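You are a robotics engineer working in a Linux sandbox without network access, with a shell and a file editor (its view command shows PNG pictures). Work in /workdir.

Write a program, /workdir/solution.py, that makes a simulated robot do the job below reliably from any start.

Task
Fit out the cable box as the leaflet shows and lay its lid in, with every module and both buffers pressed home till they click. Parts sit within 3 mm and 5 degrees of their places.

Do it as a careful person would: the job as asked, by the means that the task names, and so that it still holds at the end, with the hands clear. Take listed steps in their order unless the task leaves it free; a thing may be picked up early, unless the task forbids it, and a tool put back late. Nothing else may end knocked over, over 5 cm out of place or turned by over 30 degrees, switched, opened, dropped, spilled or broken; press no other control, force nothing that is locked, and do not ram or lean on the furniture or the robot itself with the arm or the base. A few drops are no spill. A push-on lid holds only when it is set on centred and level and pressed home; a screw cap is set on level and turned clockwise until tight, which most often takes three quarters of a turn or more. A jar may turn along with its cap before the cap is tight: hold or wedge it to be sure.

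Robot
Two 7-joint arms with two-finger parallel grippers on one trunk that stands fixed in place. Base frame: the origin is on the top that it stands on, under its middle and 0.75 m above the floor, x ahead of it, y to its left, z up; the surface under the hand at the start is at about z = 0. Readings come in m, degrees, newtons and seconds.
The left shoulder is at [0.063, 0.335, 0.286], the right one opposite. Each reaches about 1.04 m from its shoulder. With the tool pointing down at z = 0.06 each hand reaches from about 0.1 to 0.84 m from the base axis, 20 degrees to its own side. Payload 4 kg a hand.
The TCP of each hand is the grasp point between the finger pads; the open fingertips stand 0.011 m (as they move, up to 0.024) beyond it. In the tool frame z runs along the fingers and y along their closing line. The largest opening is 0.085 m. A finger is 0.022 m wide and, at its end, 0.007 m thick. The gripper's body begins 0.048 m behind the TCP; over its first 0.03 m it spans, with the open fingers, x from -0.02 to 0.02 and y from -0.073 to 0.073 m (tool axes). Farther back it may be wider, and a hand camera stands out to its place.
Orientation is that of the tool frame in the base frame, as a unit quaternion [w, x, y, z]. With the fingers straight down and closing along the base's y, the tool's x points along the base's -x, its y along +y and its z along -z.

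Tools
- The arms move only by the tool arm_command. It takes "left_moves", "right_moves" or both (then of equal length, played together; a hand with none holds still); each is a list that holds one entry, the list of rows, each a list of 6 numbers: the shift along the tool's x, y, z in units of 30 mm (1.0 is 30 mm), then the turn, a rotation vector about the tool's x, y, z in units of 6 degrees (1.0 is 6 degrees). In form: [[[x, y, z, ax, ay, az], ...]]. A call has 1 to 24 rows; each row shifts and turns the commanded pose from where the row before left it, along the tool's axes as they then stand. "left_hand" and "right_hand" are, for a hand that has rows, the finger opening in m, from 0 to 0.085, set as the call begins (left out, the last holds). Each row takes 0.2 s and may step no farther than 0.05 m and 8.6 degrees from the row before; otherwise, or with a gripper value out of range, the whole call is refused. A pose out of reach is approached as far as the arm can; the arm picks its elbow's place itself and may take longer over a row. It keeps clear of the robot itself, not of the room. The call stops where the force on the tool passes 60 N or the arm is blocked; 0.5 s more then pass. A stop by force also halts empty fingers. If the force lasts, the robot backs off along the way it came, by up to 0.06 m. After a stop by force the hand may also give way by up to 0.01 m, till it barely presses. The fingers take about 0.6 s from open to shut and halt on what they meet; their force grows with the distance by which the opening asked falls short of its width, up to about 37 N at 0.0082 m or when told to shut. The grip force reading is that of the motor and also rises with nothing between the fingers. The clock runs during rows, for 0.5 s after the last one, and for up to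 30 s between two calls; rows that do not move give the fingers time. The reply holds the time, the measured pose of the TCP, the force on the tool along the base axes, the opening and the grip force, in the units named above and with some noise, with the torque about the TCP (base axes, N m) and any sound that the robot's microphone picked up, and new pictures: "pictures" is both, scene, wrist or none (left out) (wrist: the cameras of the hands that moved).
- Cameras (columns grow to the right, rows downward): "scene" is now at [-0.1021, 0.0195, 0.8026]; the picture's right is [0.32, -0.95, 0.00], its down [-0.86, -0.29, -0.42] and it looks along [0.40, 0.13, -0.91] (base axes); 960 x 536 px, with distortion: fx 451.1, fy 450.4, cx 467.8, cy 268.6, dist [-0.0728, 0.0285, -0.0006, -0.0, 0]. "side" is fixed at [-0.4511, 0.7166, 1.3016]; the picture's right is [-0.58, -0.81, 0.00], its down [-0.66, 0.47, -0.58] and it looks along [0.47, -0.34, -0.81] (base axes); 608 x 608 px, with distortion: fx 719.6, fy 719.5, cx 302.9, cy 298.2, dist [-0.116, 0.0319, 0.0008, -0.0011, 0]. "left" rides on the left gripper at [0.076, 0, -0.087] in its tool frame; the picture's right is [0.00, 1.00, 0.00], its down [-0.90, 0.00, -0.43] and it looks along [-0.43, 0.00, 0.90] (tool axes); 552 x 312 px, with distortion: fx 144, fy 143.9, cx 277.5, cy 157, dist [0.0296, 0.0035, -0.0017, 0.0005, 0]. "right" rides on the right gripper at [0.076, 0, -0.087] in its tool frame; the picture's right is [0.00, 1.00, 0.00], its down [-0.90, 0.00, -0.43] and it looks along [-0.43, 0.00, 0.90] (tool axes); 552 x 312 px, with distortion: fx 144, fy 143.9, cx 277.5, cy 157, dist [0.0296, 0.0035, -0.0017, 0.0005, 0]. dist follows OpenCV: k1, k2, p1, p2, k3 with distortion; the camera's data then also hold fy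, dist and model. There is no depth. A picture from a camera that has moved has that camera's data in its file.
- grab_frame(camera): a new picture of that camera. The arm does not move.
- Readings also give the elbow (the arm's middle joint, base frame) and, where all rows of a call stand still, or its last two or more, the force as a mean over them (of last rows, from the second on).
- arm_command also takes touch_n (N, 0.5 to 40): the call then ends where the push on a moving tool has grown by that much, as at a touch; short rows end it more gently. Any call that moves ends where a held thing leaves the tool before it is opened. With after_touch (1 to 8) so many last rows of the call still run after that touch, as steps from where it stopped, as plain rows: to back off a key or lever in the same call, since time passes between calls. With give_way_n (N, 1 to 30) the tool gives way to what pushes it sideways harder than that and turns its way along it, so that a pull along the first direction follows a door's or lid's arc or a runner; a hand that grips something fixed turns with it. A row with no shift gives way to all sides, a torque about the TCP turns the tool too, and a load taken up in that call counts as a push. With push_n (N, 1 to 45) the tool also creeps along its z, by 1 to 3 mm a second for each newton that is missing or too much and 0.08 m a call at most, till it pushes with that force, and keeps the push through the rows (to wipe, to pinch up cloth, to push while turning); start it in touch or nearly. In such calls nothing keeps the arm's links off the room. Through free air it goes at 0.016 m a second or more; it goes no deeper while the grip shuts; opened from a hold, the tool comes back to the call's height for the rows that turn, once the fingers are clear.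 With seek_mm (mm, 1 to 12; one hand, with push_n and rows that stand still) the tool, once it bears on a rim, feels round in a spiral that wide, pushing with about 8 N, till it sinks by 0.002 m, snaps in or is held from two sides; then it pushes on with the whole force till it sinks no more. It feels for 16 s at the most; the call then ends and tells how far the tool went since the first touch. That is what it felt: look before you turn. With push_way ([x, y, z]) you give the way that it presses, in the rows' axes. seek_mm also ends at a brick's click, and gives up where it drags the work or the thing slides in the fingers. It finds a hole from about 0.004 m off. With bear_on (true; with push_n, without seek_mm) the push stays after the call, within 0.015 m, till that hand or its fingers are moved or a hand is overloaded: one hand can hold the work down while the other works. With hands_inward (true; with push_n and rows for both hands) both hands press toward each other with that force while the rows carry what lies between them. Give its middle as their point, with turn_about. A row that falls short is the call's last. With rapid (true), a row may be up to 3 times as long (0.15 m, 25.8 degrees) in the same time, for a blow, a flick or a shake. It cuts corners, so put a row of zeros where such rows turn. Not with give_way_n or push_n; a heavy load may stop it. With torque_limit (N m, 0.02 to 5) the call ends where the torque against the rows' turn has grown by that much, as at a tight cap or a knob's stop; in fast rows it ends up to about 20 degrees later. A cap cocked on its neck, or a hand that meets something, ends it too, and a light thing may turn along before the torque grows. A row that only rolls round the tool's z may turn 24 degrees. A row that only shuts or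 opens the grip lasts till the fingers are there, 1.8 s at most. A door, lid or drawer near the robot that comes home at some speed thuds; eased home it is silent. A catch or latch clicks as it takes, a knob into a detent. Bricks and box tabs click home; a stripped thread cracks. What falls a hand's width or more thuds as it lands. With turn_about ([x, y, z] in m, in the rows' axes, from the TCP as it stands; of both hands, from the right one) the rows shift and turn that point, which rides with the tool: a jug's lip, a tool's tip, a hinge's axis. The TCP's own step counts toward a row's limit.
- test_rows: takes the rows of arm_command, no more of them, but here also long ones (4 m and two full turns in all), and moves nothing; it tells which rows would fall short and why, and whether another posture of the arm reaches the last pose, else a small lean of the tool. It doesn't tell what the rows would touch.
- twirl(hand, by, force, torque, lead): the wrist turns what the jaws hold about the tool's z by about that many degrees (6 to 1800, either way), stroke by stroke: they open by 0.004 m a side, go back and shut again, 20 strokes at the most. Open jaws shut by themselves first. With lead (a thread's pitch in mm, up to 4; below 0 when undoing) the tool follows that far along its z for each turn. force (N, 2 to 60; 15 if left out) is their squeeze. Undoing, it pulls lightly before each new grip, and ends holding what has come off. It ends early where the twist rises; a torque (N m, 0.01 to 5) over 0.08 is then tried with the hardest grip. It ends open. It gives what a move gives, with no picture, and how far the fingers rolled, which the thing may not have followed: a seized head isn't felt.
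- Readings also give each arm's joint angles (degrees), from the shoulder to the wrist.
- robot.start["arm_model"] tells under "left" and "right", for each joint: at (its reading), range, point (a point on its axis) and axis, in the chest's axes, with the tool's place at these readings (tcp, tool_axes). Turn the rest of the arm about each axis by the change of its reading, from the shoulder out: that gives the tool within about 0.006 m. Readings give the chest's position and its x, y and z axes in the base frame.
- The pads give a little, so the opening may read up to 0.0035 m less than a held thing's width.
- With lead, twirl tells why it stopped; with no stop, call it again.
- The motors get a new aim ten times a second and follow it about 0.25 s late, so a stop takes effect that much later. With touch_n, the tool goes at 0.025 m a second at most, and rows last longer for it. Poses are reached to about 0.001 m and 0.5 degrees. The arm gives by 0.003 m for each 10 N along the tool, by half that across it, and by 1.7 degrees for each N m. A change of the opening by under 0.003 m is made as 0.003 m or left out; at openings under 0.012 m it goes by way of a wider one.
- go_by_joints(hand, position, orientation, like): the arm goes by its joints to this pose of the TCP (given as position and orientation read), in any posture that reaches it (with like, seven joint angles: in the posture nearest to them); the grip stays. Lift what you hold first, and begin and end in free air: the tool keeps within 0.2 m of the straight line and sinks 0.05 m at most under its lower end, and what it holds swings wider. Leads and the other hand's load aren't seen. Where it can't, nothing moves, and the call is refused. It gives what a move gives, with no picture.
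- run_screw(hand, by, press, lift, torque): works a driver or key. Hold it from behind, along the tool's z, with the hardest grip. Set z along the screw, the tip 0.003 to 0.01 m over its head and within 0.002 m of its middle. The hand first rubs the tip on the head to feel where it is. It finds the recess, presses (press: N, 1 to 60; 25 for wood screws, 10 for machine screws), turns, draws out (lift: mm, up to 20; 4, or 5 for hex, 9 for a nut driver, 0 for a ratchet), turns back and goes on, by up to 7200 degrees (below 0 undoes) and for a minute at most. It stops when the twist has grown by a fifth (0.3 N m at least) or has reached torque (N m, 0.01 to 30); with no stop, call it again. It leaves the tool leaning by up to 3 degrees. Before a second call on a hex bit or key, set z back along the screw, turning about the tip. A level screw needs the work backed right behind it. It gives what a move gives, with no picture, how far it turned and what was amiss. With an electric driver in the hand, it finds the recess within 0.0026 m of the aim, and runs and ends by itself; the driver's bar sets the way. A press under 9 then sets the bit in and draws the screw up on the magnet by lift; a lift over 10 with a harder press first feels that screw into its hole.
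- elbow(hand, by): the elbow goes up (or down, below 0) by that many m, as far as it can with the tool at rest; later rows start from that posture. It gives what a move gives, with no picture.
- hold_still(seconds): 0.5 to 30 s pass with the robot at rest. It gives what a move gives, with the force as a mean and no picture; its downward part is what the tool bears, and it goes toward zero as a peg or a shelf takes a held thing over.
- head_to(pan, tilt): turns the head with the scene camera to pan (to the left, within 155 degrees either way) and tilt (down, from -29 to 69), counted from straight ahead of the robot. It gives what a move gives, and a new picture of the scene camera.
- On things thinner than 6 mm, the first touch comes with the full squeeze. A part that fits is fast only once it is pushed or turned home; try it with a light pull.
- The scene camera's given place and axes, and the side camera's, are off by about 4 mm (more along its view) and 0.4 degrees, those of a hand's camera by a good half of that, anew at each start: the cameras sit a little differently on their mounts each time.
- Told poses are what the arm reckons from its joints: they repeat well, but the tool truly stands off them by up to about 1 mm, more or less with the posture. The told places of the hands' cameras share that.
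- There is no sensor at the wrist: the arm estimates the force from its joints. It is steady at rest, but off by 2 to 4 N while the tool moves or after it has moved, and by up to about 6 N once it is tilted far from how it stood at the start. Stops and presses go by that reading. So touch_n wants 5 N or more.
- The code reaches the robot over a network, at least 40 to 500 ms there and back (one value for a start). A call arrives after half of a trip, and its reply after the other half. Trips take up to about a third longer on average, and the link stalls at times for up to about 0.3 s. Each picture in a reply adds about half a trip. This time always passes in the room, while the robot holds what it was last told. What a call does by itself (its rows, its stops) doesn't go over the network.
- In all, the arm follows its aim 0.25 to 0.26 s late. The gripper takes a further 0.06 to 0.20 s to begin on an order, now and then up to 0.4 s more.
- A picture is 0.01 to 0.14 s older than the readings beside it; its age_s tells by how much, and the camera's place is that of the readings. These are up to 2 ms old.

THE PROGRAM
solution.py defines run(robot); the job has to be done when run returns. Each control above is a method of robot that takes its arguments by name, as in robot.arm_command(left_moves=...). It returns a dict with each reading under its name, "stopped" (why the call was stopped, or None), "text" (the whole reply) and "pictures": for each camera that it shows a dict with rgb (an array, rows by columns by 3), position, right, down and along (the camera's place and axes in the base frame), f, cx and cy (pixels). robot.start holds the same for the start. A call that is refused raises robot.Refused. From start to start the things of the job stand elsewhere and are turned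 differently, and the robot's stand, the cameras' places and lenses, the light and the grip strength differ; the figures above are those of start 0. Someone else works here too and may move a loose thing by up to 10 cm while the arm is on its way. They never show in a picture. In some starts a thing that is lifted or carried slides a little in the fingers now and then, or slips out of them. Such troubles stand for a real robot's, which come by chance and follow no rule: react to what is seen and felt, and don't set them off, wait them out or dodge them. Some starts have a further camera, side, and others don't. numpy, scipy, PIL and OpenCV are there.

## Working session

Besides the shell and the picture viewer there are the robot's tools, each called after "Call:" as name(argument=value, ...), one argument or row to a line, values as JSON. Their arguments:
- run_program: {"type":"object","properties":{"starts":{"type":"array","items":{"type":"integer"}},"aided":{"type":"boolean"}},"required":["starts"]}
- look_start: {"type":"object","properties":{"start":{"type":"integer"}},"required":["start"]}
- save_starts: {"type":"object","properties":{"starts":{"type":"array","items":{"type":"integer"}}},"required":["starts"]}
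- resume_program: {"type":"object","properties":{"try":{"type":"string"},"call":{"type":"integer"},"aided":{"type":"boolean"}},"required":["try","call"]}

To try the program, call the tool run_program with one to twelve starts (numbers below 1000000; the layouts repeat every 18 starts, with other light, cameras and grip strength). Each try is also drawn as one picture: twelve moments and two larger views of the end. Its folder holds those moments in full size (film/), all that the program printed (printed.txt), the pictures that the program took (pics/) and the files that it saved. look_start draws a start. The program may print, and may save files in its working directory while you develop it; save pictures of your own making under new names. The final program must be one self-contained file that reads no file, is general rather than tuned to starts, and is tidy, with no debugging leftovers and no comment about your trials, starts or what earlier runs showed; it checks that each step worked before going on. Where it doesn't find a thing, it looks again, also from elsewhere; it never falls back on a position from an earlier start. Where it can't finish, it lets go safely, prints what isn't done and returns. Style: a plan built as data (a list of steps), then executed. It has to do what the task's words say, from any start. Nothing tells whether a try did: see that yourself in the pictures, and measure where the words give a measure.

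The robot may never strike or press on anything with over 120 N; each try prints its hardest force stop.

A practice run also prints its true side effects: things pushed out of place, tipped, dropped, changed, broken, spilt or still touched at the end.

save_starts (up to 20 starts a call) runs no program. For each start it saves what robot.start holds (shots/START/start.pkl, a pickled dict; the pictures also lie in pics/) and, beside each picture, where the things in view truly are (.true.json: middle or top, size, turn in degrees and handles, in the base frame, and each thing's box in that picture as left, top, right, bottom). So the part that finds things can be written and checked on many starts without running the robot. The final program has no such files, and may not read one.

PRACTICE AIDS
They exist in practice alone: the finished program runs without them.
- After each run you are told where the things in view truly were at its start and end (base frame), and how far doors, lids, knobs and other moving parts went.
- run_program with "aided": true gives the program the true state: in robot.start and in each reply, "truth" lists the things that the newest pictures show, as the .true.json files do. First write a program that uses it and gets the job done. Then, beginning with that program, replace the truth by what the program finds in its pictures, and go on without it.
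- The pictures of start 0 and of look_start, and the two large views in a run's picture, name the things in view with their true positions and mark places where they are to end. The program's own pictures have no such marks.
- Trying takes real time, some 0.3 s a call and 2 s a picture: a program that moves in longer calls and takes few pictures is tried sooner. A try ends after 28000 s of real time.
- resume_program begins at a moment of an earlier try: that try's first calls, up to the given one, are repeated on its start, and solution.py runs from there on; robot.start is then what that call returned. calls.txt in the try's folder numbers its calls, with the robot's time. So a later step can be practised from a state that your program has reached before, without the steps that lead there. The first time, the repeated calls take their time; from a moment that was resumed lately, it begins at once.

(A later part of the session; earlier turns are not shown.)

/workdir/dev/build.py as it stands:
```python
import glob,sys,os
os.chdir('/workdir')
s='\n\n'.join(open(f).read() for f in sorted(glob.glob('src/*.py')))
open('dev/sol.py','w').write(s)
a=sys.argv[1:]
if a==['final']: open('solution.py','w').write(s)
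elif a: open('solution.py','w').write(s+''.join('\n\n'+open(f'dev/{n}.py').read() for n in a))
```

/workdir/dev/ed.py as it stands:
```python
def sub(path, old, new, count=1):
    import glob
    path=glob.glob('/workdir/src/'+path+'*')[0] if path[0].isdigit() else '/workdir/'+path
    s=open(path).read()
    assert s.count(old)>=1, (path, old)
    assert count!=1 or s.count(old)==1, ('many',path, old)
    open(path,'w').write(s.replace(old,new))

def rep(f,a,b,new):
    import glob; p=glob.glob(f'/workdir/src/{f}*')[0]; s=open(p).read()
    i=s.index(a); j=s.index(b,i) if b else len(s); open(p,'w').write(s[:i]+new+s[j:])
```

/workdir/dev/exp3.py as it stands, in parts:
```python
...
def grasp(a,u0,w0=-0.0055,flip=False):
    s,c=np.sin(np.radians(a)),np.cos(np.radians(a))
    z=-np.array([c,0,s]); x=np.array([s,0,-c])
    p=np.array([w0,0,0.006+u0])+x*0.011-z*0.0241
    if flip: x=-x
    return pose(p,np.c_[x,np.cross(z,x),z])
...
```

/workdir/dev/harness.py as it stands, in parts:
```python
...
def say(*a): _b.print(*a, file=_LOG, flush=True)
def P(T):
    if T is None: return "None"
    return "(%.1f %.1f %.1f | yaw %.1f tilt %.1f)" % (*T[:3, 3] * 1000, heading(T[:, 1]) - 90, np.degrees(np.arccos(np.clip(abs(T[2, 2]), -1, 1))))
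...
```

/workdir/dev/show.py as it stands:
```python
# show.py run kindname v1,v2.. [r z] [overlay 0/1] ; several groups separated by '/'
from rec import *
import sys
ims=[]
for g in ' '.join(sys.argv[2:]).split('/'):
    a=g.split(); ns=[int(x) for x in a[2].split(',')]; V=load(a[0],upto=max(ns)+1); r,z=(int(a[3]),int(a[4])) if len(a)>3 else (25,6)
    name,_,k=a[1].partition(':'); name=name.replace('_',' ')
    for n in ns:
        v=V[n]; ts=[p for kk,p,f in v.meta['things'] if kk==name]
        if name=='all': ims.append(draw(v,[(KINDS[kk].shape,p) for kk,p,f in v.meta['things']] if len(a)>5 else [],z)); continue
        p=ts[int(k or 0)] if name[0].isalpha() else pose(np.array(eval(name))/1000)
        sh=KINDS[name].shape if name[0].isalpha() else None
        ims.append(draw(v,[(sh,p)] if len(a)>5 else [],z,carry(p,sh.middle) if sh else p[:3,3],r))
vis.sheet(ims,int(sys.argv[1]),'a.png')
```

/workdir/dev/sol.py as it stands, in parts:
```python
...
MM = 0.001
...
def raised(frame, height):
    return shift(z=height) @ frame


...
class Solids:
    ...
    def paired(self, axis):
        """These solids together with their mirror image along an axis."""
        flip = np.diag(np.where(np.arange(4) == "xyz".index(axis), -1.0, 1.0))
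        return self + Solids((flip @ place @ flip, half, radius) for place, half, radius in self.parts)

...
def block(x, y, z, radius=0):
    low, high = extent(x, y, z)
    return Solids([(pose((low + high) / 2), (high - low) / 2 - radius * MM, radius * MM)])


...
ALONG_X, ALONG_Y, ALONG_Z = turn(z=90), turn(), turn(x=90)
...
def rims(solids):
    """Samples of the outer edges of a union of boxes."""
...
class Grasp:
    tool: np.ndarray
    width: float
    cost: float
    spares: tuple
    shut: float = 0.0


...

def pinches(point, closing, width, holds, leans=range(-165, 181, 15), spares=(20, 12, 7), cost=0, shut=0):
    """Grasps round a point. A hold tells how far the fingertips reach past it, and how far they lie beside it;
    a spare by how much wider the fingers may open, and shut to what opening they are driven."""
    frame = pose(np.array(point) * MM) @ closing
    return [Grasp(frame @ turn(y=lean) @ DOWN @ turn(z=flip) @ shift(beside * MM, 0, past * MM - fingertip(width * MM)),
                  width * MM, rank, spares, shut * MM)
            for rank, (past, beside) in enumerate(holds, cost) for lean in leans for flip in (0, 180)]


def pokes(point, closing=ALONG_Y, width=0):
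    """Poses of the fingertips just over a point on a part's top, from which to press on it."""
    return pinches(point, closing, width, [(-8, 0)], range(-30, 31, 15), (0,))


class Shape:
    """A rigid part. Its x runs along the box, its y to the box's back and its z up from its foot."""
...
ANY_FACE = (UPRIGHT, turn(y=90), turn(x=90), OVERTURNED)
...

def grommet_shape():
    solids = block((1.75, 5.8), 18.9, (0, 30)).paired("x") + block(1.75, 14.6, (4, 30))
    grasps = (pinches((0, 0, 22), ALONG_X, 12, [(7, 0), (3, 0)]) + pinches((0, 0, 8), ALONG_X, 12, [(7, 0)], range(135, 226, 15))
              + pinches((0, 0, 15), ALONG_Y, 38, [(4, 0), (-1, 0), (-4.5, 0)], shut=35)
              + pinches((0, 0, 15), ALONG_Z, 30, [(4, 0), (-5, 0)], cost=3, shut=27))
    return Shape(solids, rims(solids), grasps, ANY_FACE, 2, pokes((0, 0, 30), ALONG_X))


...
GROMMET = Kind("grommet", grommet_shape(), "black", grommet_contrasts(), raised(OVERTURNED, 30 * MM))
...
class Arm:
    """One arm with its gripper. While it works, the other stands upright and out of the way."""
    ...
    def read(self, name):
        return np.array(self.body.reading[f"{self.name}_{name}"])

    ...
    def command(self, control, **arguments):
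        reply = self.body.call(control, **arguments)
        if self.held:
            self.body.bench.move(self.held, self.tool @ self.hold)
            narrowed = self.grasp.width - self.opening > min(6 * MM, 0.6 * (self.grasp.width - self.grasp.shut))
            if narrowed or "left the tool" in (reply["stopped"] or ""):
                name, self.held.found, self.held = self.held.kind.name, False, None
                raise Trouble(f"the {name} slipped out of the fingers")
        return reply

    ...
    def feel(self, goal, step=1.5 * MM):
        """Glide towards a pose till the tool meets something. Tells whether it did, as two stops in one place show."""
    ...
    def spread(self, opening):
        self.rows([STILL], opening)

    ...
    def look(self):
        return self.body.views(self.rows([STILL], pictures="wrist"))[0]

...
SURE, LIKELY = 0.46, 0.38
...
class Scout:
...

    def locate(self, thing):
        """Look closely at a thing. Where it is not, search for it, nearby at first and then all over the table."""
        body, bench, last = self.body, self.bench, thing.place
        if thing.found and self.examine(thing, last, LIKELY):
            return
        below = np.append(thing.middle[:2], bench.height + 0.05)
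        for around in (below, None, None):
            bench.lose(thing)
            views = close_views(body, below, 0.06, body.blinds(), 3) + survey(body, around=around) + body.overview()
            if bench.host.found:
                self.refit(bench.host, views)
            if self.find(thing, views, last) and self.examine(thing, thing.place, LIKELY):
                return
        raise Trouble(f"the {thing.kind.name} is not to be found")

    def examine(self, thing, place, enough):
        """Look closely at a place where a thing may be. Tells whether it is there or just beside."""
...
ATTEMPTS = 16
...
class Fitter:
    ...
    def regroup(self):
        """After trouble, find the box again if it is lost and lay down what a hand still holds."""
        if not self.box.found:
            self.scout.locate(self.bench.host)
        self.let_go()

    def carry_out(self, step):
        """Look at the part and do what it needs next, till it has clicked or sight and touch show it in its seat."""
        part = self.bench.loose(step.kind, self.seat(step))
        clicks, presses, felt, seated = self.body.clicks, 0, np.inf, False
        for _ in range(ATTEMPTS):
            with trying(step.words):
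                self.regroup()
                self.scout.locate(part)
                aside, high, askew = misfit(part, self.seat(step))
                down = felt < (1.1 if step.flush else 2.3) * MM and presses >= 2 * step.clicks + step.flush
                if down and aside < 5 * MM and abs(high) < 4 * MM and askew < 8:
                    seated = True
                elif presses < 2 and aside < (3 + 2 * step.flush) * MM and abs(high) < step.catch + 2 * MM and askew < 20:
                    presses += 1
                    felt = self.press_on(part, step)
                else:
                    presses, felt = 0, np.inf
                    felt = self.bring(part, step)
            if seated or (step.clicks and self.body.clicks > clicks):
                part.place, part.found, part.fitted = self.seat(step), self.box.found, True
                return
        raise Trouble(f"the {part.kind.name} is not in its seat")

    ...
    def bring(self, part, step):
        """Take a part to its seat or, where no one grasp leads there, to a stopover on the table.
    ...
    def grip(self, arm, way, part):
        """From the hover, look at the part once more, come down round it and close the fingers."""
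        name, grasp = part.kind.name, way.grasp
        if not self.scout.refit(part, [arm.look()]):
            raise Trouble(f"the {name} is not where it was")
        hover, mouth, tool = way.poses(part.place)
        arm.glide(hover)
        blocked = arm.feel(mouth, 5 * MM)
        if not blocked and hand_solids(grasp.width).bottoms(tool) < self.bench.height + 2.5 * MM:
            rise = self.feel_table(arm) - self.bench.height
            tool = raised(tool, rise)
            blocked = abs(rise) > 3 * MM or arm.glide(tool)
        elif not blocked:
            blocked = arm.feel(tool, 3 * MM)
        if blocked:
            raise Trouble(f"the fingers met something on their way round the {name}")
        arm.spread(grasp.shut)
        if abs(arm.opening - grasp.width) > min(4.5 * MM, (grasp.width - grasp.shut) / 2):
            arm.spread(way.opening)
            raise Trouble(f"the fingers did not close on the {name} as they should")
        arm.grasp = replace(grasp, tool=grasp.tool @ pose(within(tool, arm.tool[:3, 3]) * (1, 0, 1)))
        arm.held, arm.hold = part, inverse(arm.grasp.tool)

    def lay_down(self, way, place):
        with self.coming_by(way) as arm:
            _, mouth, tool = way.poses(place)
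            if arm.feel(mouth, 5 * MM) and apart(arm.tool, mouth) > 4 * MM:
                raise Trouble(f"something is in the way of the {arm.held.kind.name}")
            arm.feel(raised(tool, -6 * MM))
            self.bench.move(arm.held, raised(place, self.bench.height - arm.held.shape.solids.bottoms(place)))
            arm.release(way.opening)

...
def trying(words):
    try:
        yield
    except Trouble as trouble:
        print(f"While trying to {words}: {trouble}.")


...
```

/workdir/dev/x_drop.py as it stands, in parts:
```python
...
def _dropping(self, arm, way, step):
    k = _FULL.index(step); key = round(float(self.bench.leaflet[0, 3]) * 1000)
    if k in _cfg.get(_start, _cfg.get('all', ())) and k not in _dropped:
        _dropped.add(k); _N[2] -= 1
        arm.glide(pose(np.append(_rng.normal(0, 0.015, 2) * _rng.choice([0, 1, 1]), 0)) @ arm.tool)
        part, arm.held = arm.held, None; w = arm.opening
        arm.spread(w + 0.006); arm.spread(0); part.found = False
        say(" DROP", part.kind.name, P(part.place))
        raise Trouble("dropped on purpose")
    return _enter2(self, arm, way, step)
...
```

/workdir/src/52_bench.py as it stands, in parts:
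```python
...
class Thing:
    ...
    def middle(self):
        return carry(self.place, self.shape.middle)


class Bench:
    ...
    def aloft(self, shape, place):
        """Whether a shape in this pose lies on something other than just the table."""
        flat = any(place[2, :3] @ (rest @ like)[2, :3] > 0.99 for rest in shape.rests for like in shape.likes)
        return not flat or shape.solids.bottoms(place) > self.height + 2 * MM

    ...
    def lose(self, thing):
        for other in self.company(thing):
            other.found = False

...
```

View /workdir/dev/a.png

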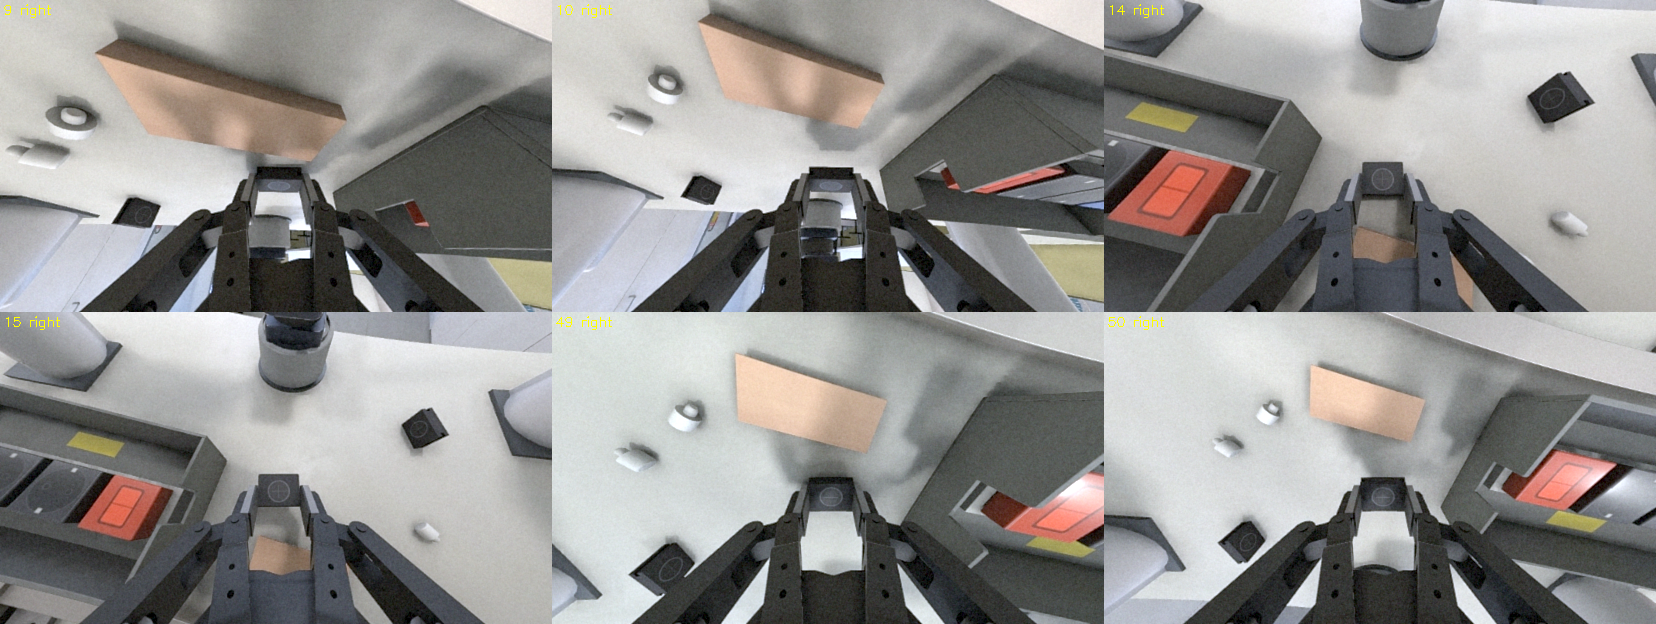

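```bash
cd /workdir && python - <<'EOF'
s=open('dev/x_flat.py').read()
s+='''
_spread = Arm.spread
def _spread2(self, opening):
    _spread(self, opening)
    if opening < 0.036: say(" X closed", self.opening, self.read("ft_force"), P(self.tool)); self.look()
Arm.spread = _spread2
'''
open('dev/x_flat.py','w').write(s)
EOF
echo "[(45,2,6.5,35),(45,2,6.5,35),(30,2,5,35),(45,-4.5,0,35),(45,2,6.5,33),(30,2,5,33),(0,4,0,35),(0,4,0,33),(30,-1,0,35),(45,2,6.5,0),(30,-1,0,0),(0,4,0,0)]" > dev/flat.txt
echo "025_start58 6" > dev/resume.txt; python dev/build.py harness resume x_flat
```

```text
(no output)
```

Call:
resume_program(
  try="025_start58",
  call=407,
)

```text
start 58: the program ran to its end; ended at 1581 s after 256 calls; force stops 0; side effects: none; picture: runs/029_start58/film.png
truly, at the start (base frame, m): cable box middle [0.214, -0.392, 0.02], turned -134.0 degrees; cord grommet middle [-0.123, 0.013, 0.006], turned 178.0 degrees; cord grommet middle [-0.249, -0.048, 0.006], turned 90.0 degrees; flap frame middle [0.222, 0.044, 0.002], turned -49.0 degrees; flap lid middle [0.488, -0.227, 0.0], turned -50.0 degrees; switch module middle [0.421, -0.387, 0.008], turned 90.0 degrees; socket module middle [0.571, -0.589, 0.008], turned -47.0 degrees; socket module middle [0.432, -0.526, 0.008], turned -153.0 degrees; charger module middle [0.138, -0.192, 0.008], turned 28.0 degrees; data module middle [0.498, -0.464, 0.008], turned -40.0 degrees; lid buffer middle [-0.074, -0.051, -0.002], turned 80.0 degrees; cable box leaflet middle [0.493, 0.044, 0.124], turned -49.0 degrees
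truly, at the end (base frame, m): cable box middle [0.217, -0.397, 0.02], turned -135.0 degrees; cord grommet middle [0.328, -0.285, 0.034], turned 45.0 degrees; cord grommet middle [0.632, -0.334, -0.001], turned 129.0 degrees; flap frame middle [0.222, 0.044, 0.002], turned -49.0 degrees; flap lid middle [0.488, -0.227, 0.0], turned -50.0 degrees; switch module middle [0.302, -0.327, 0.017], turned -134.0 degrees; socket module middle [0.226, -0.406, 0.017], turned -134.0 degrees; socket module middle [0.264, -0.367, 0.016], turned -134.0 degrees; charger module middle [0.187, -0.445, 0.017], turned 45.0 degrees; data module middle [0.148, -0.485, 0.017], turned -135.0 degrees; lid buffer middle [-0.074, -0.051, -0.002], turned 80.0 degrees; cable box leaflet middle [0.493, 0.044, 0.124], turned -49.0 degrees
While trying to test: the grommet slipped out of the fingers.
While trying to test: the fingers met something on their way round the grommet.
```

```bash
cd /workdir && grep " X \|PRINT\|^   view" runs/029_start58/log.txt | awk '/view/{printf " v%s",$2; next}{printf "\n%s",$0}' | cut -c1-170; echo; grep -B8 "PRINT.*slipped" runs/029_start58/log.txt | sed -e "s/'//g" -e 's/ q \[[^]]*\]//' | cut -c1-170
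```

```text
 v0 v1 v2 v3 v4 v5 v6 v7 v8 v9 v10
 X none 45 2 6.5 35 v11 v12
 X none 45 2 6.5 35 v13 v14
 X none 30 2 5 35 v15 v16
 X none 45 -4.5 0 35 v17 v18
 X none 45 2 6.5 33 v19 v20
 X none 30 2 5 33 v21 v22 v23
 X closed 0.038 [-0.3 -0.5  1.3] (-256.9 25.1 16.5 | yaw -17.2 tilt 0.3) v24
 X test 0 4 0 35 bottom 2.5 gf 6.3 v25 v26
 X widths [38.  36.8 36.4 36.4 36.8 37.2] v27 v28 v29
 X closed 0.0372 [-0.5  0.2  3.6] (-255.2 31.1 18.1 | yaw -17.4 tilt 0.4) v30
 X test 0 4 0 33 bottom 4.1 gf 12.3 v31
PRINT While trying to test: the grommet slipped out of the fingers. v32 v33 v34 v35 v36 v37 v38 v39 v40 v41 v42 v43 v44 v45 v46 v47 v48 v49 v50 v51 v52 v53 v54 v55 v56 v5
 X closed 0.038 [0.8 0.3 1.8] (631.9 -343.2 18.1 | yaw 87.3 tilt 29.9) v64
 X test 30 -1 0 35 bottom 1.7 gf 6.8 v65 v66
 X widths [38. 38. 38. 38. 38. 38.] v67 v68
 X none 45 2 6.5 0 v69 v70 v71
 X closed 0.038 [-1.1 -0.7  2.6] (631.9 -342.9 17.1 | yaw 87.0 tilt 30.0) v72
 X test 30 -1 0 0 bottom 0.7 gf 24.8 v73 v74
 X widths [38. 38. 38. 38. 38. 38.] v75 v76 v77
PRINT While trying to test: the fingers met something on their way round the grommet.

   c395 t1191 cpu8 arm {left_moves: 1, pictures: wrist} (-255.2 31.2 18.1 | yaw -17.4 tilt 0.4) F [-0.5, 0.2, 3.8] w37.2   
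   view 30 left
 X test 0 4 0 33 bottom 4.1 gf 12.3
   c396 t1192 cpu8 arm {left_moves: 1, pictures: wrist} (-255.2 31.2 18.1 | yaw -17.4 tilt 0.4) F [-0.5, 0.3, 3.7] w37.2   
   view 31 left
   c397 t1193 cpu8 arm {left_moves: 1} (-255.2 31.3 20.9 | yaw -17.4 tilt 0.3) F [0.6, 0.5, 3.7] w35.6   
   c398 t1194 cpu8 arm {left_moves: 1} (-254.2 31.3 22.8 | yaw -17.4 tilt 0.2) F [-0.3, 1.1, 0.2] w34.4   
   c399 t1196 cpu8 arm {left_moves: 5} (-254.6 31.7 82.2 | yaw -17.4 tilt 0.2) F [0.3, -0.2, -0.7] w37.6   
PRINT While trying to test: the grommet slipped out of the fingers.
```

```bash
cd /workdir/dev && python show.py 3 029_start58 grommet:1 23,24,25,26,30,31 45 5 && echo ok
```

```text
ok
```

View /workdir/dev/a.png

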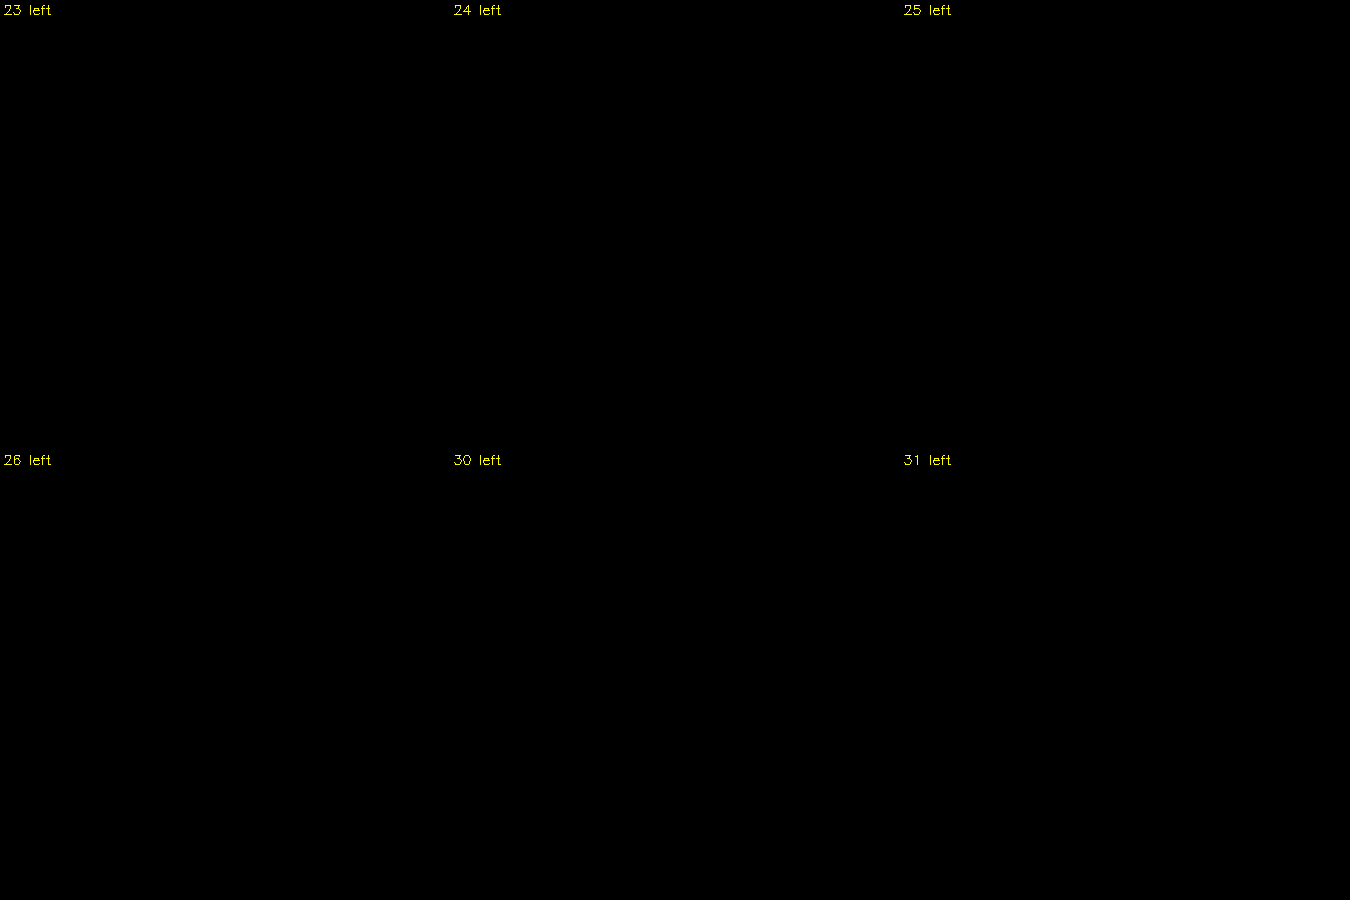

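```bash
cd /workdir/dev && python show.py 3 029_start58 grommet:0 23,24,26,29,30,65 40 5 && echo ok
```

```text
ok
```

View /workdir/dev/a.png

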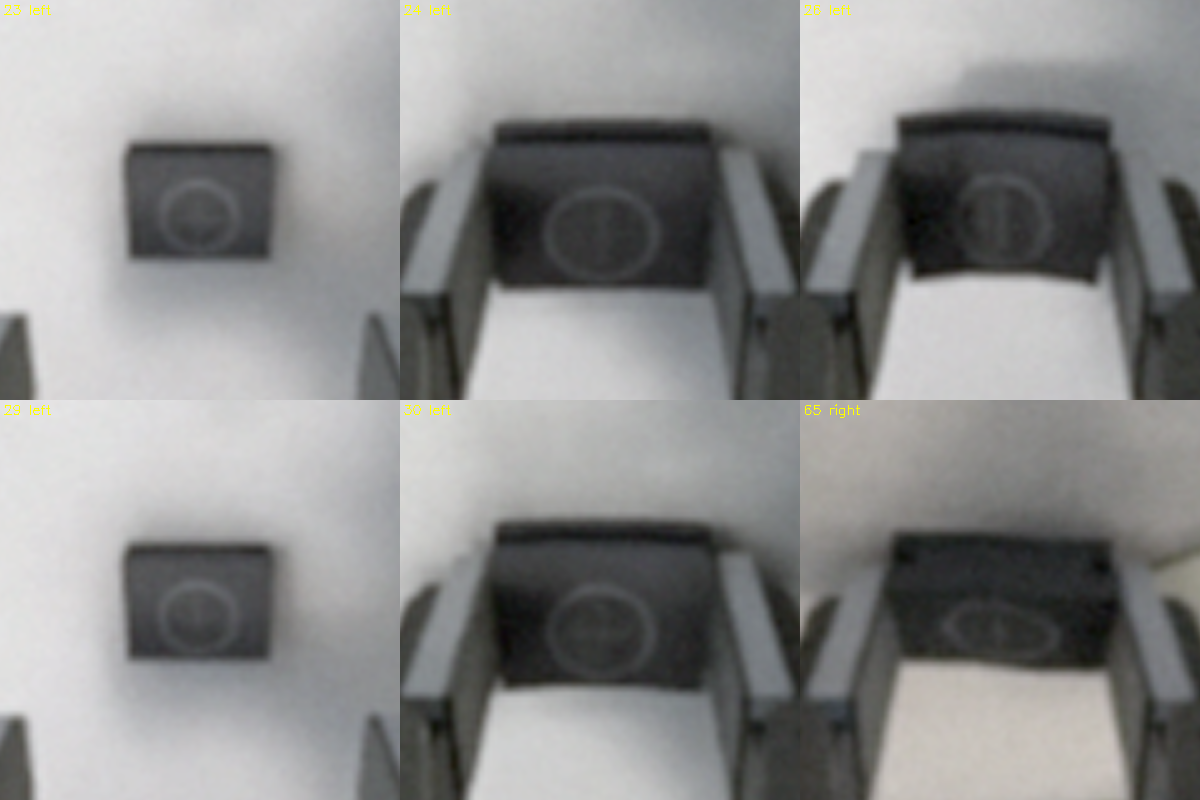

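```bash
cd /workdir/dev && python - <<'EOF'
from ed import sub, rep
sub('25','''    spares: tuple
    shut: float = 0.0
''','''    spares: tuple
''')
sub('25',', cost=0, shut=0):',', cost=0):')
sub('25','may open, and shut to what opening they are driven."""','may open."""')
sub('25','rank, spares, shut * MM)','rank, spares)')
rep('25','def grommet_shape():','    return Shape(solids, rims(solids), grasps, ANY_FACE, 2, pokes((0, 0, 30)','''def grommet_shape():
    """A grommet is never pinched across its width, which would bow it till it springs away."""
    solids = block((1.75, 5.8), 18.9, (0, 30)).paired("x") + block(1.75, 14.6, (4, 30))
    grasps = (pinches((0, 0, 22), ALONG_X, 12, [(7, 0), (3, 0)]) + pinches((0, 0, 8), ALONG_X, 12, [(7, 0)], range(135, 226, 15))
              + pinches((0, 0, 15), ALONG_Z, 30, [(4.5, 0), (1.5, 0), (-1, 0), (-4.5, 0)]))
''')
sub('55','min(6 * MM, 0.6 * (self.grasp.width - self.grasp.shut))','min(6 * MM, 0.6 * self.grasp.width)')
sub('75','''        arm.spread(grasp.shut)
        if abs(arm.opening - grasp.width) > min(4.5 * MM, (grasp.width - grasp.shut) / 2):''','''        arm.spread(0)
        if abs(arm.opening - grasp.width) > min(4.5 * MM, grasp.width / 2):''')
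sub('75','''    def lay_down(self, way, place):
''','''    def lay_down(self, way, place):
        """Set the held part on the table; a grommet without pressing, since it would bend."""
''')
sub('75','arm.feel(raised(tool, -6 * MM))','arm.feel(raised(tool, 0.3 * MM if arm.held.kind is GROMMET else -6 * MM))')
EOF
cd ..; cat src/62_search.py
```

```text
# ---------------------------------------------------------------- finding things in views

OVERLAP = 8 * MM
# In different lights: how bright a buffer's side is against the table, and how much brighter its top.
BUFFER_LIGHTS = ((0.85, 0.35), (0.7, 0.2), (0.7, 0.08))


def tinted(colour, tints):
    """From 0 to 1, how well tints, the logarithms of colours over the table's, go with a colour's name."""
    red, green, blue = np.moveaxis(tints, -1, 0)
    if colour == "red":
        return ramp(red - green, 0.35, 0.6)
    if colour == "blue":
        return ramp(blue - red, 0.35, 0.6)
    if colour == "wood":
        return ramp(red - blue, 0.2, 0.35) * ramp(red - green, 0.55, 0.4)
    plain = ramp(np.abs(red - blue), 0.45, 0.3)
    return plain * ramp(green, *{"black": (-0.4, -0.85), "pale": (-1.6, -1.2), "white": (-0.95, -0.6)}[colour])


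def standing_out(values, reach):
    """By how much each cell of a map exceeds its surroundings, where it is not part of a line or a border."""
    sides = [ndimage.shift(values, spoke[:2] * reach, order=0, mode="nearest") for spoke in spokes(24)]
    return values - np.minimum(sides[:12], sides[12:]).max(0)


def buffer_shades(axes, points, sight):
    """How bright a buffer and its shadow look past points round its middle, in each light and for each of its axes."""
    axes = axes[:, None].astype("f")
    offsets = points.astype("f") + axes * 9 * MM
    rise, along = axes @ sight.astype("f") + 1e-6, np.einsum("nij,nij->ni", offsets, axes)
    across, run = offsets - along[..., None] * axes, sight.astype("f") - rise[..., None] * axes
    pace = (run ** 2).sum(2) + 1e-6
    passing = -np.einsum("nij,nij->ni", across, run) / pace
    miss = np.einsum("nij,nij->ni", across, across) - passing ** 2 * pace
    offsets -= axes * 12 * MM
    ground = offsets - sight.astype("f") * (offsets[..., 2:] + 6 * MM) / np.float32(sight[2])
    shadows = 1 - 0.4 * np.minimum((7.5 * MM) ** 2 / np.einsum("nij,nij->ni", ground, ground), 1)
    nearest, shades = np.full(shadows.shape, np.inf, "f"), shadows
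    for (radius, (low, high)), light in zip(BUFFER_DRUMS, (0.95, 1)):
        chord = np.sqrt(np.maximum((radius * MM) ** 2 - miss, 0) / pace)
        middle, span = ((low + high) / 2 * MM - along) / rise, (high - low) / 2 * MM / np.abs(rise)
        enter = np.maximum(passing - chord, middle - span)
        hit = enter < np.minimum(np.minimum(passing + chord, middle + span), nearest)
        upward = np.where(enter > middle - span, (across[..., 2] + enter * run[..., 2]) / (radius * MM),
                          -np.sign(rise) * axes[..., 2])
        shades = np.where(hit, [light * (side + gain * np.clip(upward, -1, 1)) for side, gain in BUFFER_LIGHTS], shades)
        nearest = np.where(hit, enter, nearest)
    return np.log(shades)


def strewn(shape, place, scatter, blinds, table):
    """Random poses in which a shape that drops from about a place first meets something other than the table."""
    random, count, middle = np.random.default_rng(0), int(scatter / MM * 1500), carry(place, shape.middle)
    seeds = np.tile(place, (count, 1, 1))
    if len(shape.rests) > 1:
        seeds[:, :3, :3] = spins((0, 0, 1), random.uniform(0, 2 * np.pi, count)) @ random.choice(shape.rests, count)[:, :3, :3]
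    tumbles = random.normal(0, 0.25, (count, 3)) * random.choice((0.1, 1), (count, 1))
    seeds[:, :3, :3] = Rotation.from_rotvec(tumbles).as_matrix() @ seeds[:, :3, :3]
    seeds[:, :3, 3] = random.normal(middle, scatter * random.choice((0.2, 1, 1), (count, 1))) - seeds[:, :3, :3] @ shape.middle
    chart, sky = Chart(pose(middle), (-0.3, 0.3), (-0.3, 0.3), 2 * MM), middle + (0, 0, 99)
    relief = sky[2] - (sky[2] - table) * np.minimum(blinds.reach(sky, chart.points(table) - sky), 1)
    points = shape.sketch[0][:80, 0].astype("f") @ seeds[:, :3, :3].transpose(0, 2, 1).astype("f") + seeds[:, None, :3, 3].astype("f")
    columns, rows = np.clip((points[..., :2] - middle[:2] + 0.3) / chart.cell + 0.5, 0, len(relief) - 1).astype(int).T
    lifts = (relief[rows, columns].T - points[..., 2]).max(1)
    lifts -= random.uniform(0, 0.6 * min(shape.radius, 0.03), count) * random.choice((0, 0, 1), count)
    seeds[:, 2, 3] += lifts
    return seeds[(lifts + points[..., 2].min(1) > table + 1.5 * MM) & (seeds[:, 2, 3] < table + 0.12)]


class Evidence:
    """Views, with what is known to stand in them, against which many poses of a part are scored at once."""

    def __init__(self, bench, views, blinds):
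        self.bench, self.blinds, self.depths, self.tints = bench, blinds, {}, {}
        table = bench.chart(0.015, 0.03).points(bench.height)
        for view in views:
            self.depths[view] = np.minimum(view.robot_depths, view.depths(blinds) + 2 * MM)
            bare = table[view.sees(table, self.depths[view])]
            if len(bare) > 5:
                shades = view.shades()
                self.tints[view] = shades - np.percentile(sample(shades, view.pixels(bare)), 60, axis=0).astype("f")
        self.views = list(self.tints)

    def nearest(self, point, count):
        """The views that show a point most finely."""
        points = point + CORNERS * 8 * MM
        shares = {view: view.sees(points, self.depths[view]).mean() for view in self.views}
        return sorted((view for view in self.views if shares[view] >= 0.5),
                      key=lambda view: view.grain(point) / shares[view])[:count]

    def laid(self, chart, height, read):
        """The mean over the views of what `read` makes of their tints, laid on a chart at a height over the table."""
        points, total, weight = chart.points(self.bench.height + height), 0, 0.3
        for view in self.views:
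            pixels = view.pixels(points)
            seen = view.sees(points, self.depths[view], pixels)
            if seen.any():
                share = seen * np.minimum(2.5 * MM / view.grain(points), 1) ** 2
                total, weight = total + share * read(sample(self.tints[view], pixels), seen), weight + share
        return total / weight + np.zeros(points.shape[:2])

    def faint(self, kind, place):
        """Whether this is a buffer on the pale table, where its edges hardly show."""
        return kind is BUFFER and abs(kind.shape.solids.bottoms(place) - self.bench.height) < MM

    def likeness(self, places, view):
        """How well a view agrees with the shades of a buffer on the table, in each of many poses."""
        def detail(patches):
            return (patches - ndimage.gaussian_filter(patches, 2, axes=(1, 2))).reshape(len(patches), -1)

        middles = places[:, :3, 3] + places[:, :3, :3] @ BUFFER.shape.middle
        middles, rows = np.unique(middles.round(5), axis=0, return_inverse=True)
        axes, columns = np.unique(places[:, :3, 2].round(3), axis=0, return_inverse=True)
        sight, steps = unit(middles.mean(0) - view.eye), np.arange(-14, 15) * MM
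        side = unit(np.cross(sight, view.place[:3, 1]))
        patch = steps[:, None, None] * side + steps[:, None] * np.cross(sight, side)
        points, whole = middles[:, None, None] + patch, np.exp(-(np.hypot(steps[:, None], steps) / (13 * MM)) ** 4)
        pixels = view.pixels(points)
        windows = (whole * view.sees(points, self.depths[view] + 4 * MM, pixels)).reshape(len(middles), -1)
        seen = sample(self.tints[view], pixels, cv2.INTER_CUBIC).mean(3)
        seen = unit(windows * detail(np.maximum(seen, np.median(seen) - 0.6)))
        drawn = buffer_shades(axes, patch.reshape(-1, 3), sight).reshape(-1, *whole.shape)
        drawn = detail(ndimage.gaussian_filter(drawn, view.grain(middles[0]) / MM, axes=(1, 2))).T
        matches = (seen * windows) @ drawn / np.sqrt(windows ** 2 @ drawn ** 2 + 1e-9)
        matches = matches.reshape(len(middles), -1, len(axes)).max(1)
        return matches[rows, columns] * ramp(windows.sum(1) / whole.sum(), 0, 0.7)[rows]

    def scores(self, kind, places, views, tolerance):
        """From 0 to 1, how well the views bear out each pose, by edges within a tolerance and by colour."""
        if self.faint(kind, places[0]):
            return np.maximum(np.mean([self.likeness(places, view) for view in views], 0), 0) ** 1.5
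        edges, sights, showing = kind.shape.sketch
        usable = np.flatnonzero(showing.mean(0) > 0.02)[:36 if tolerance > 3 * MM else 180]
        axes, origins = places[:, :3, :3].transpose(0, 2, 1), places[:, None, :3, 3]
        points, ways = edges[usable, 0] @ axes + origins, edges[usable, 1] @ axes * MM
        skin = (0.75 * edges[:20, 0] + 0.25 * kind.shape.middle) @ axes + origins
        total = 0
        for view in views:
            grain = view.grain(origins[0, 0])
            blur = max(tolerance / grain - 0.5, 0.1)
            field = cv2.GaussianBlur(view.ridges, (0, 0), blur) * np.float32(np.hypot(1, blur))
            eyes = ((view.eye - origins) @ places[:, :3, :3])[:, 0] - kind.shape.middle
            pixels = view.pixels(points)
            along = as_complex(view.pixels(points + ways) - pixels)
            lengths = np.abs(along) * showing[(eyes @ sights.T).argmax(1)][:, usable]
            shown = lengths * view.sees(points, self.depths[view] + 4 * MM, pixels)
            match = (as_complex(sample(field, pixels)) * along.conj() / (along + 1e-6)).real
            score = (shown * np.clip(match, -0.3, 1)).sum(1) / (0.7 * shown.sum(1) + 0.3 * lengths.sum(1) + 1e-6)
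            if kind.colour:
                pixels = view.pixels(skin)
                seen = view.sees(skin, self.depths[view], pixels)
                agreeing = (seen * tinted(kind.colour, sample(self.tints[view], pixels))).sum(1) / (seen.sum(1) + 0.5)
                score = score * (0.2 + 0.8 * agreeing ** 2)
            total = total + score
        return total / len(views)

    def marked(self, kind, place):
        """How well the views show the marks that tell a part's pose from its twin."""
        if kind is GROMMET:
            points, total = carry(place, kind.marks), 0
            for view in self.views:
                hidden = kind.shape.solids.hide(within(place, view.eye), kind.marks) | ~view.sees(points, self.depths[view])
                pale, dark = sample(self.tints[view], view.pixels(points)).mean(2).T
                total += np.clip(pale - dark - 0.1, -0.2, 0.2) @ ~hidden.any(1)
            return total
        sightings = [Sighting(shape, place, view, self.blinds) for view in self.views
                     for shape in (kind.shape, Shape(kind.shape.solids, kind.marks))]
        measures = [sighting.measure(place, 2) for sighting in sightings if len(sighting.edges) > 3]
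        return sum(np.mean(clear * np.exp(-(misses / 0.7) ** 2)) for _, _, misses, _, clear in measures)

    def hunt(self, kind, seeds, freedom, views, tolerance):
        """Narrow many rough poses down to the one that fits best."""
        random = np.random.default_rng(0)
        shape, places = kind.shape, np.array(seeds)
        free = np.abs(freedom).sum(1) > 0
        while True:
            scores = self.scores(kind, places, views, tolerance)
            places = places[np.argsort(-scores)[:8 * free.sum()]]
            if tolerance < min(MM, shape.radius / 30):
                break
            tolerance *= 0.65 if free.sum() < 6 else 0.8
            copies = np.repeat(places, 4 * free.sum(), 0)
            changes = random.normal(size=(len(copies), 6)) * free * tolerance
            middles = copies[:, :3, :3] @ shape.middle + copies[:, :3, 3] + changes[:, :3]
            copies[:, :3, :3] = Rotation.from_rotvec(changes[:, 3:] / shape.radius).as_matrix() @ copies[:, :3, :3]
            copies[:, :3, 3] = middles - copies[:, :3, :3] @ shape.middle
            places = np.concatenate([places, copies])
        guess = (Guess(shape, places[0], freedom, self.blinds, scores.max()) if self.faint(kind, places[0])
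                 else fit(shape, places[0], views, freedom, self.blinds, FINE))
        cores = carry(guess.place, shape.solids.balls[shape.solids.balls[:, 3] > 0, :3])
        overlap = -self.blinds.gaps(carry(guess.place, shape.edges[:, 0])).min()
        if overlap < min(OVERLAP, shape.radius / 3) and np.mean(self.blinds.gaps(cores) < 0) < 0.45:
            guess.score = np.sqrt(max(self.scores(kind, guess.place[None], views, MM)[0], 0) * guess.support)
        return guess

    def resting(self, kind, spot):
        """The best pose, if any view shows the spot, of a small part that lies about there on whichever face."""
        views = self.nearest(spot, 3)
        if not views:
            return []
        step, reach = kind.shape.radius / 4.5, 6 if kind is BUFFER else 2
        seeds = np.array([pose((spot[0] + x * step, spot[1] + y * step, self.bench.height)) @ turn(z=yaw)
                          for x, y in itertools.product(range(-reach, reach + 1), repeat=2) for yaw in range(0, 360, 15)])
        guesses = [self.hunt(kind, seeds @ rest, LEVEL, views, 0.6 * step) for rest in kind.shape.rests]
        return [max(guesses, key=lambda guess: guess.score)]

    def fallen(self, kind, place, scatter):
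        """The best poses, each at another spot, of a part that has dropped from about a place onto other things."""
        shape, middle = kind.shape, carry(place, kind.shape.middle)
        seeds = strewn(shape, place, scatter, self.blinds, self.bench.height)
        views = self.nearest(np.append(middle[:2], self.bench.height + 0.06), 4)
        if not views or not len(seeds):
            return []
        tolerance, guesses = np.clip(shape.radius / 8, 3.1 * MM, 9 * MM), []
        scores = np.concatenate([self.scores(kind, some, views, tolerance) for some in np.array_split(seeds, 1 + len(seeds) // 5000)])
        middles = seeds[:, :3, :3] @ shape.middle + seeds[:, :3, 3]
        while len(guesses) < 5 and scores.max() > 0:
            near = np.linalg.norm(middles - middles[scores.argmax()], axis=1) < 3.5 * tolerance
            guesses.append(self.hunt(kind, seeds[near], FREE, views, tolerance))
            scores[near] = 0
        return guesses

    def spots(self, kind):
        """Places on the table where a small part of this kind may lie, the likeliest first."""
        def cue(tints, seen):
            grey = tints.mean(2)
            if kind.colour == "pale":
                return ramp(np.maximum(ndimage.white_tophat(grey, 7), ndimage.black_tophat(grey, 7)), 0.03, 0.2)
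            if kind.colour == "white":
                return ramp(ndimage.morphological_gradient(grey, 5), 0.08, 0.35)
            return tinted(kind.colour, tints)

        chart, size = self.bench.chart(3 * MM, 0.01), kind.shape.radius / (3 * MM)
        height = carry(kind.shape.rests[0], kind.shape.middle)[2] * 1.3
        points = chart.points(self.bench.height + height)
        cues = self.laid(chart, height, cue) * (self.blinds.gaps(points - (0, 0, height / 2)) > height / 2 + 2 * MM)
        blobs = standing_out(cv2.GaussianBlur(cues, (0, 0), size / 4), 1.2 * size + 3)
        peaks = (blobs == ndimage.maximum_filter(blobs, int(2 * size) + 3)) & (blobs > 0.08)
        return points[peaks][np.argsort(-blobs[peaks])]

    def large(self, kind, freedom, height=0.0):
        """The best level pose of the box, the frame or the lid at a height over the table."""
        chart, edges = self.bench.chart(4 * MM), kind.shape.edges
        edges = edges[(np.abs(edges[:, 1, 2]) < 0.5) & kind.shape.showing(np.array([0, 0, 9]), edges)]
        levels = np.round(edges[:, 0, 2] / 0.02)
        layers, vacant = [], self.blinds.gaps(chart.points(self.bench.height + 10 * MM)) > 7.5 * MM
        for level in np.unique(levels):
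            points, ways, _ = edges[levels == level].transpose(1, 0, 2)
            field = self.laid(chart, height + points[:, 2].mean(), lambda tints, seen: as_complex(ridges(tints, seen)))
            layers.append((ndimage.gaussian_filter(field * vacant, 0.7), points, as_complex(ways) ** 2))
        found = [raised(place, self.bench.height + height) for place in chart.sweep(layers, 2, 3)]
        reverse = next(place for place in found if place[:3, 0] @ found[0][:3, 0] < -0.98)
        guesses = []
        for place in (found[0], found[0] @ turn(z=180), reverse):
            points = carry(place, edges[:, 0])
            views = sorted(self.views, key=lambda view: -view.sees(points).mean() / view.grain(place[:3, 3]))
            guesses.append(self.hunt(kind, [place] * 40, freedom, views[:5], 6 * MM))
        return max(guesses, key=lambda guess: guess.support)
```

```bash
cd /workdir/dev && python - <<'EOF'
from ed import sub, rep
rep('64','    def locate(self, thing):','            bench.lose(thing)','''    def locate(self, thing, doubted=False):
        """Look closely at a thing. Where it is not, search for it, nearby at first and then all over the table.
        If its place on the table is doubted, search all over at once."""
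        body, bench, last = self.body, self.bench, thing.place
        doubted = doubted and not bench.aloft(thing.shape, last)
        if thing.found and not doubted and self.examine(thing, last, LIKELY):
            return
        below = np.append(thing.middle[:2], bench.height + 0.05)
        for around in (None if doubted else below, None, None):
''')
sub('75','''        clicks, presses, felt, seated = self.body.clicks, 0, np.inf, False
        for _ in range(ATTEMPTS):
            with trying(step.words):
                self.regroup()
                self.scout.locate(part)
''','''        clicks, presses, felt, seated, progress = self.body.clicks, 0, np.inf, False, -1
        for attempt in range(ATTEMPTS):
            with trying(step.words):
                self.regroup()
                self.scout.locate(part, doubted=(attempt - progress) % 4 == 0)
''')
sub('75','''                    felt = self.bring(part, step)
''','''                    felt = self.bring(part, step)
                progress = attempt
''')
EOF
cd ..; cat src/52_bench.py; python dev/build.py harness resume
```

```text
# ---------------------------------------------------------------- what is known of the table

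TABLE_X, TABLE_Y = (-0.6, 0.6), (-0.7, 0.1)


@dataclass(eq=False)
class Thing:
    kind: Kind
    place: np.ndarray = field(default_factory=pose)
    found: bool = False
    fitted: bool = False

    @property
    def shape(self):
        return self.kind.shape

    @property
    def middle(self):
        return carry(self.place, self.shape.middle)


class Bench:
    """The table and the things on it. The table's extent is counted from the leaflet."""

    def __init__(self, kinds):
        self.things = [Thing(kind, fitted=kind is BOX) for kind in kinds]
        self.leaflet = None
        self.height = 0.0
        self.mounts = defaultdict(pose)

    @property
    def floor(self):
        """How low the arms may go: a thing that is not found may stand anywhere."""
        return self.height + 2.5 * max((thing.shape.middle[2] for thing in self.things if not thing.found), default=0)

    @property
    def host(self):
        """The box or, once it is on, the frame."""
        return self.the(FRAME if self.the(FRAME).fitted else BOX)

    def the(self, kind):
        return next(thing for thing in self.things if thing.kind is kind)

    def loose(self, kind, place):
        """The part of a kind, not yet fitted, that lies nearest to a place."""
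        return min((thing for thing in self.things if thing.kind is kind and not thing.fitted),
                   key=lambda thing: (not thing.found, apart(thing.place, place)))

    @contextmanager
    def supposing(self):
        """Let things be moved in thought alone."""
        states = [(thing.place, thing.found, thing.fitted) for thing in self.things]
        yield
        for thing, state in zip(self.things, states):
            thing.place, thing.found, thing.fitted = state

    def aloft(self, shape, place):
        """Whether a shape in this pose lies on something other than just the table."""
        flat = any(place[2, :3] @ (rest @ like)[2, :3] > 0.99 for rest in shape.rests for like in shape.likes)
        return not flat or shape.solids.bottoms(place) > self.height + 2 * MM

    def known(self, but=()):
        return [thing for thing in self.things if thing.found and thing not in but]

    def company(self, thing):
        """A thing and all that moves with it."""
        return [other for other in self.things if other is thing or (other.fitted and thing.fitted)]

    def solids(self, but=()):
        return joined(thing.shape.solids.moved(thing.place) for thing in self.known(but))

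    def furniture(self):
        """The leaflet, the wall, and the rest of the room past either end of the table."""
        return Solids() if self.leaflet is None else (LEAFLET_SOLIDS + WALL + FENCES).moved(self.leaflet)

    def peril(self, points):
        """How bad it would be to drop a thing from these points: from high up, or near the table's edge."""
        x, y, _ = np.moveaxis(within(self.leaflet, points), -1, 0)
        border = np.min([x - TABLE_X[0], TABLE_X[1] - x, y - TABLE_Y[0]], 0)
        return 8 * ramp(border, 0.12, 0) + 2 * ramp(points[..., 2] - self.height, 0.14, 0.35)

    def chart(self, cell, border=0.0):
        return Chart(self.leaflet, np.add(TABLE_X, (border, -border)), np.add(TABLE_Y, (border, -border)), cell)

    def move(self, thing, place):
        change = place @ inverse(thing.place)
        for other in self.company(thing):
            other.place, other.found = place if other is thing else change @ other.place, True

    def lose(self, thing):
        for other in self.company(thing):
            other.found = False

    def level(self, height):
        """Note the table's height; all things go up or down with it."""
        for thing in self.known():
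            thing.place = raised(thing.place, height - self.height)
        self.height = height
```

Call:
resume_program(
  try="025_start58",
  call=407,
)

```text
start 58: the program ran to its end; ended at 2312 s after 536 calls; force stops 2, the hardest at 67 N; side effects: none; picture: runs/030_start58/film.png
truly, at the start (base frame, m): cable box middle [0.214, -0.392, 0.02], turned -134.0 degrees; cord grommet middle [-0.123, 0.013, 0.006], turned 178.0 degrees; cord grommet middle [-0.249, -0.048, 0.006], turned 90.0 degrees; flap frame middle [0.222, 0.044, 0.002], turned -49.0 degrees; flap lid middle [0.488, -0.227, 0.0], turned -50.0 degrees; switch module middle [0.421, -0.387, 0.008], turned 90.0 degrees; socket module middle [0.571, -0.589, 0.008], turned -47.0 degrees; socket module middle [0.432, -0.526, 0.008], turned -153.0 degrees; charger module middle [0.138, -0.192, 0.008], turned 28.0 degrees; data module middle [0.498, -0.464, 0.008], turned -40.0 degrees; lid buffer middle [-0.074, -0.051, -0.002], turned 80.0 degrees; cable box leaflet middle [0.493, 0.044, 0.124], turned -49.0 degrees
truly, at the end (base frame, m): cable box middle [0.218, -0.401, 0.02], turned -135.0 degrees; cord grommet middle [0.329, -0.289, 0.034], turned 45.0 degrees; cord grommet middle [0.105, -0.513, 0.034], turned 45.0 degrees; flap frame middle [0.217, -0.401, 0.045], turned -135.0 degrees; flap lid middle [0.225, -0.408, 0.061], turned -135.0 degrees; switch module middle [0.303, -0.332, 0.017], turned -135.0 degrees; socket module middle [0.226, -0.41, 0.017], turned -135.0 degrees; socket module middle [0.265, -0.371, 0.016], turned -135.0 degrees; charger module middle [0.187, -0.449, 0.017], turned 45.0 degrees; data module middle [0.148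, -0.488, 0.017], turned -135.0 degrees
While trying to slide a grommet into the right notch: the grommet slipped out of the fingers.
While trying to slide a grommet into the right notch: the grommet slipped out of the fingers.
While trying to slide a grommet into the right notch: the grommet slipped out of the fingers.
While trying to slide a grommet into the right notch: the grommet slipped out of the fingers.
Done: slide a grommet into the right notch.
Done: lay the lid into the frame.
```

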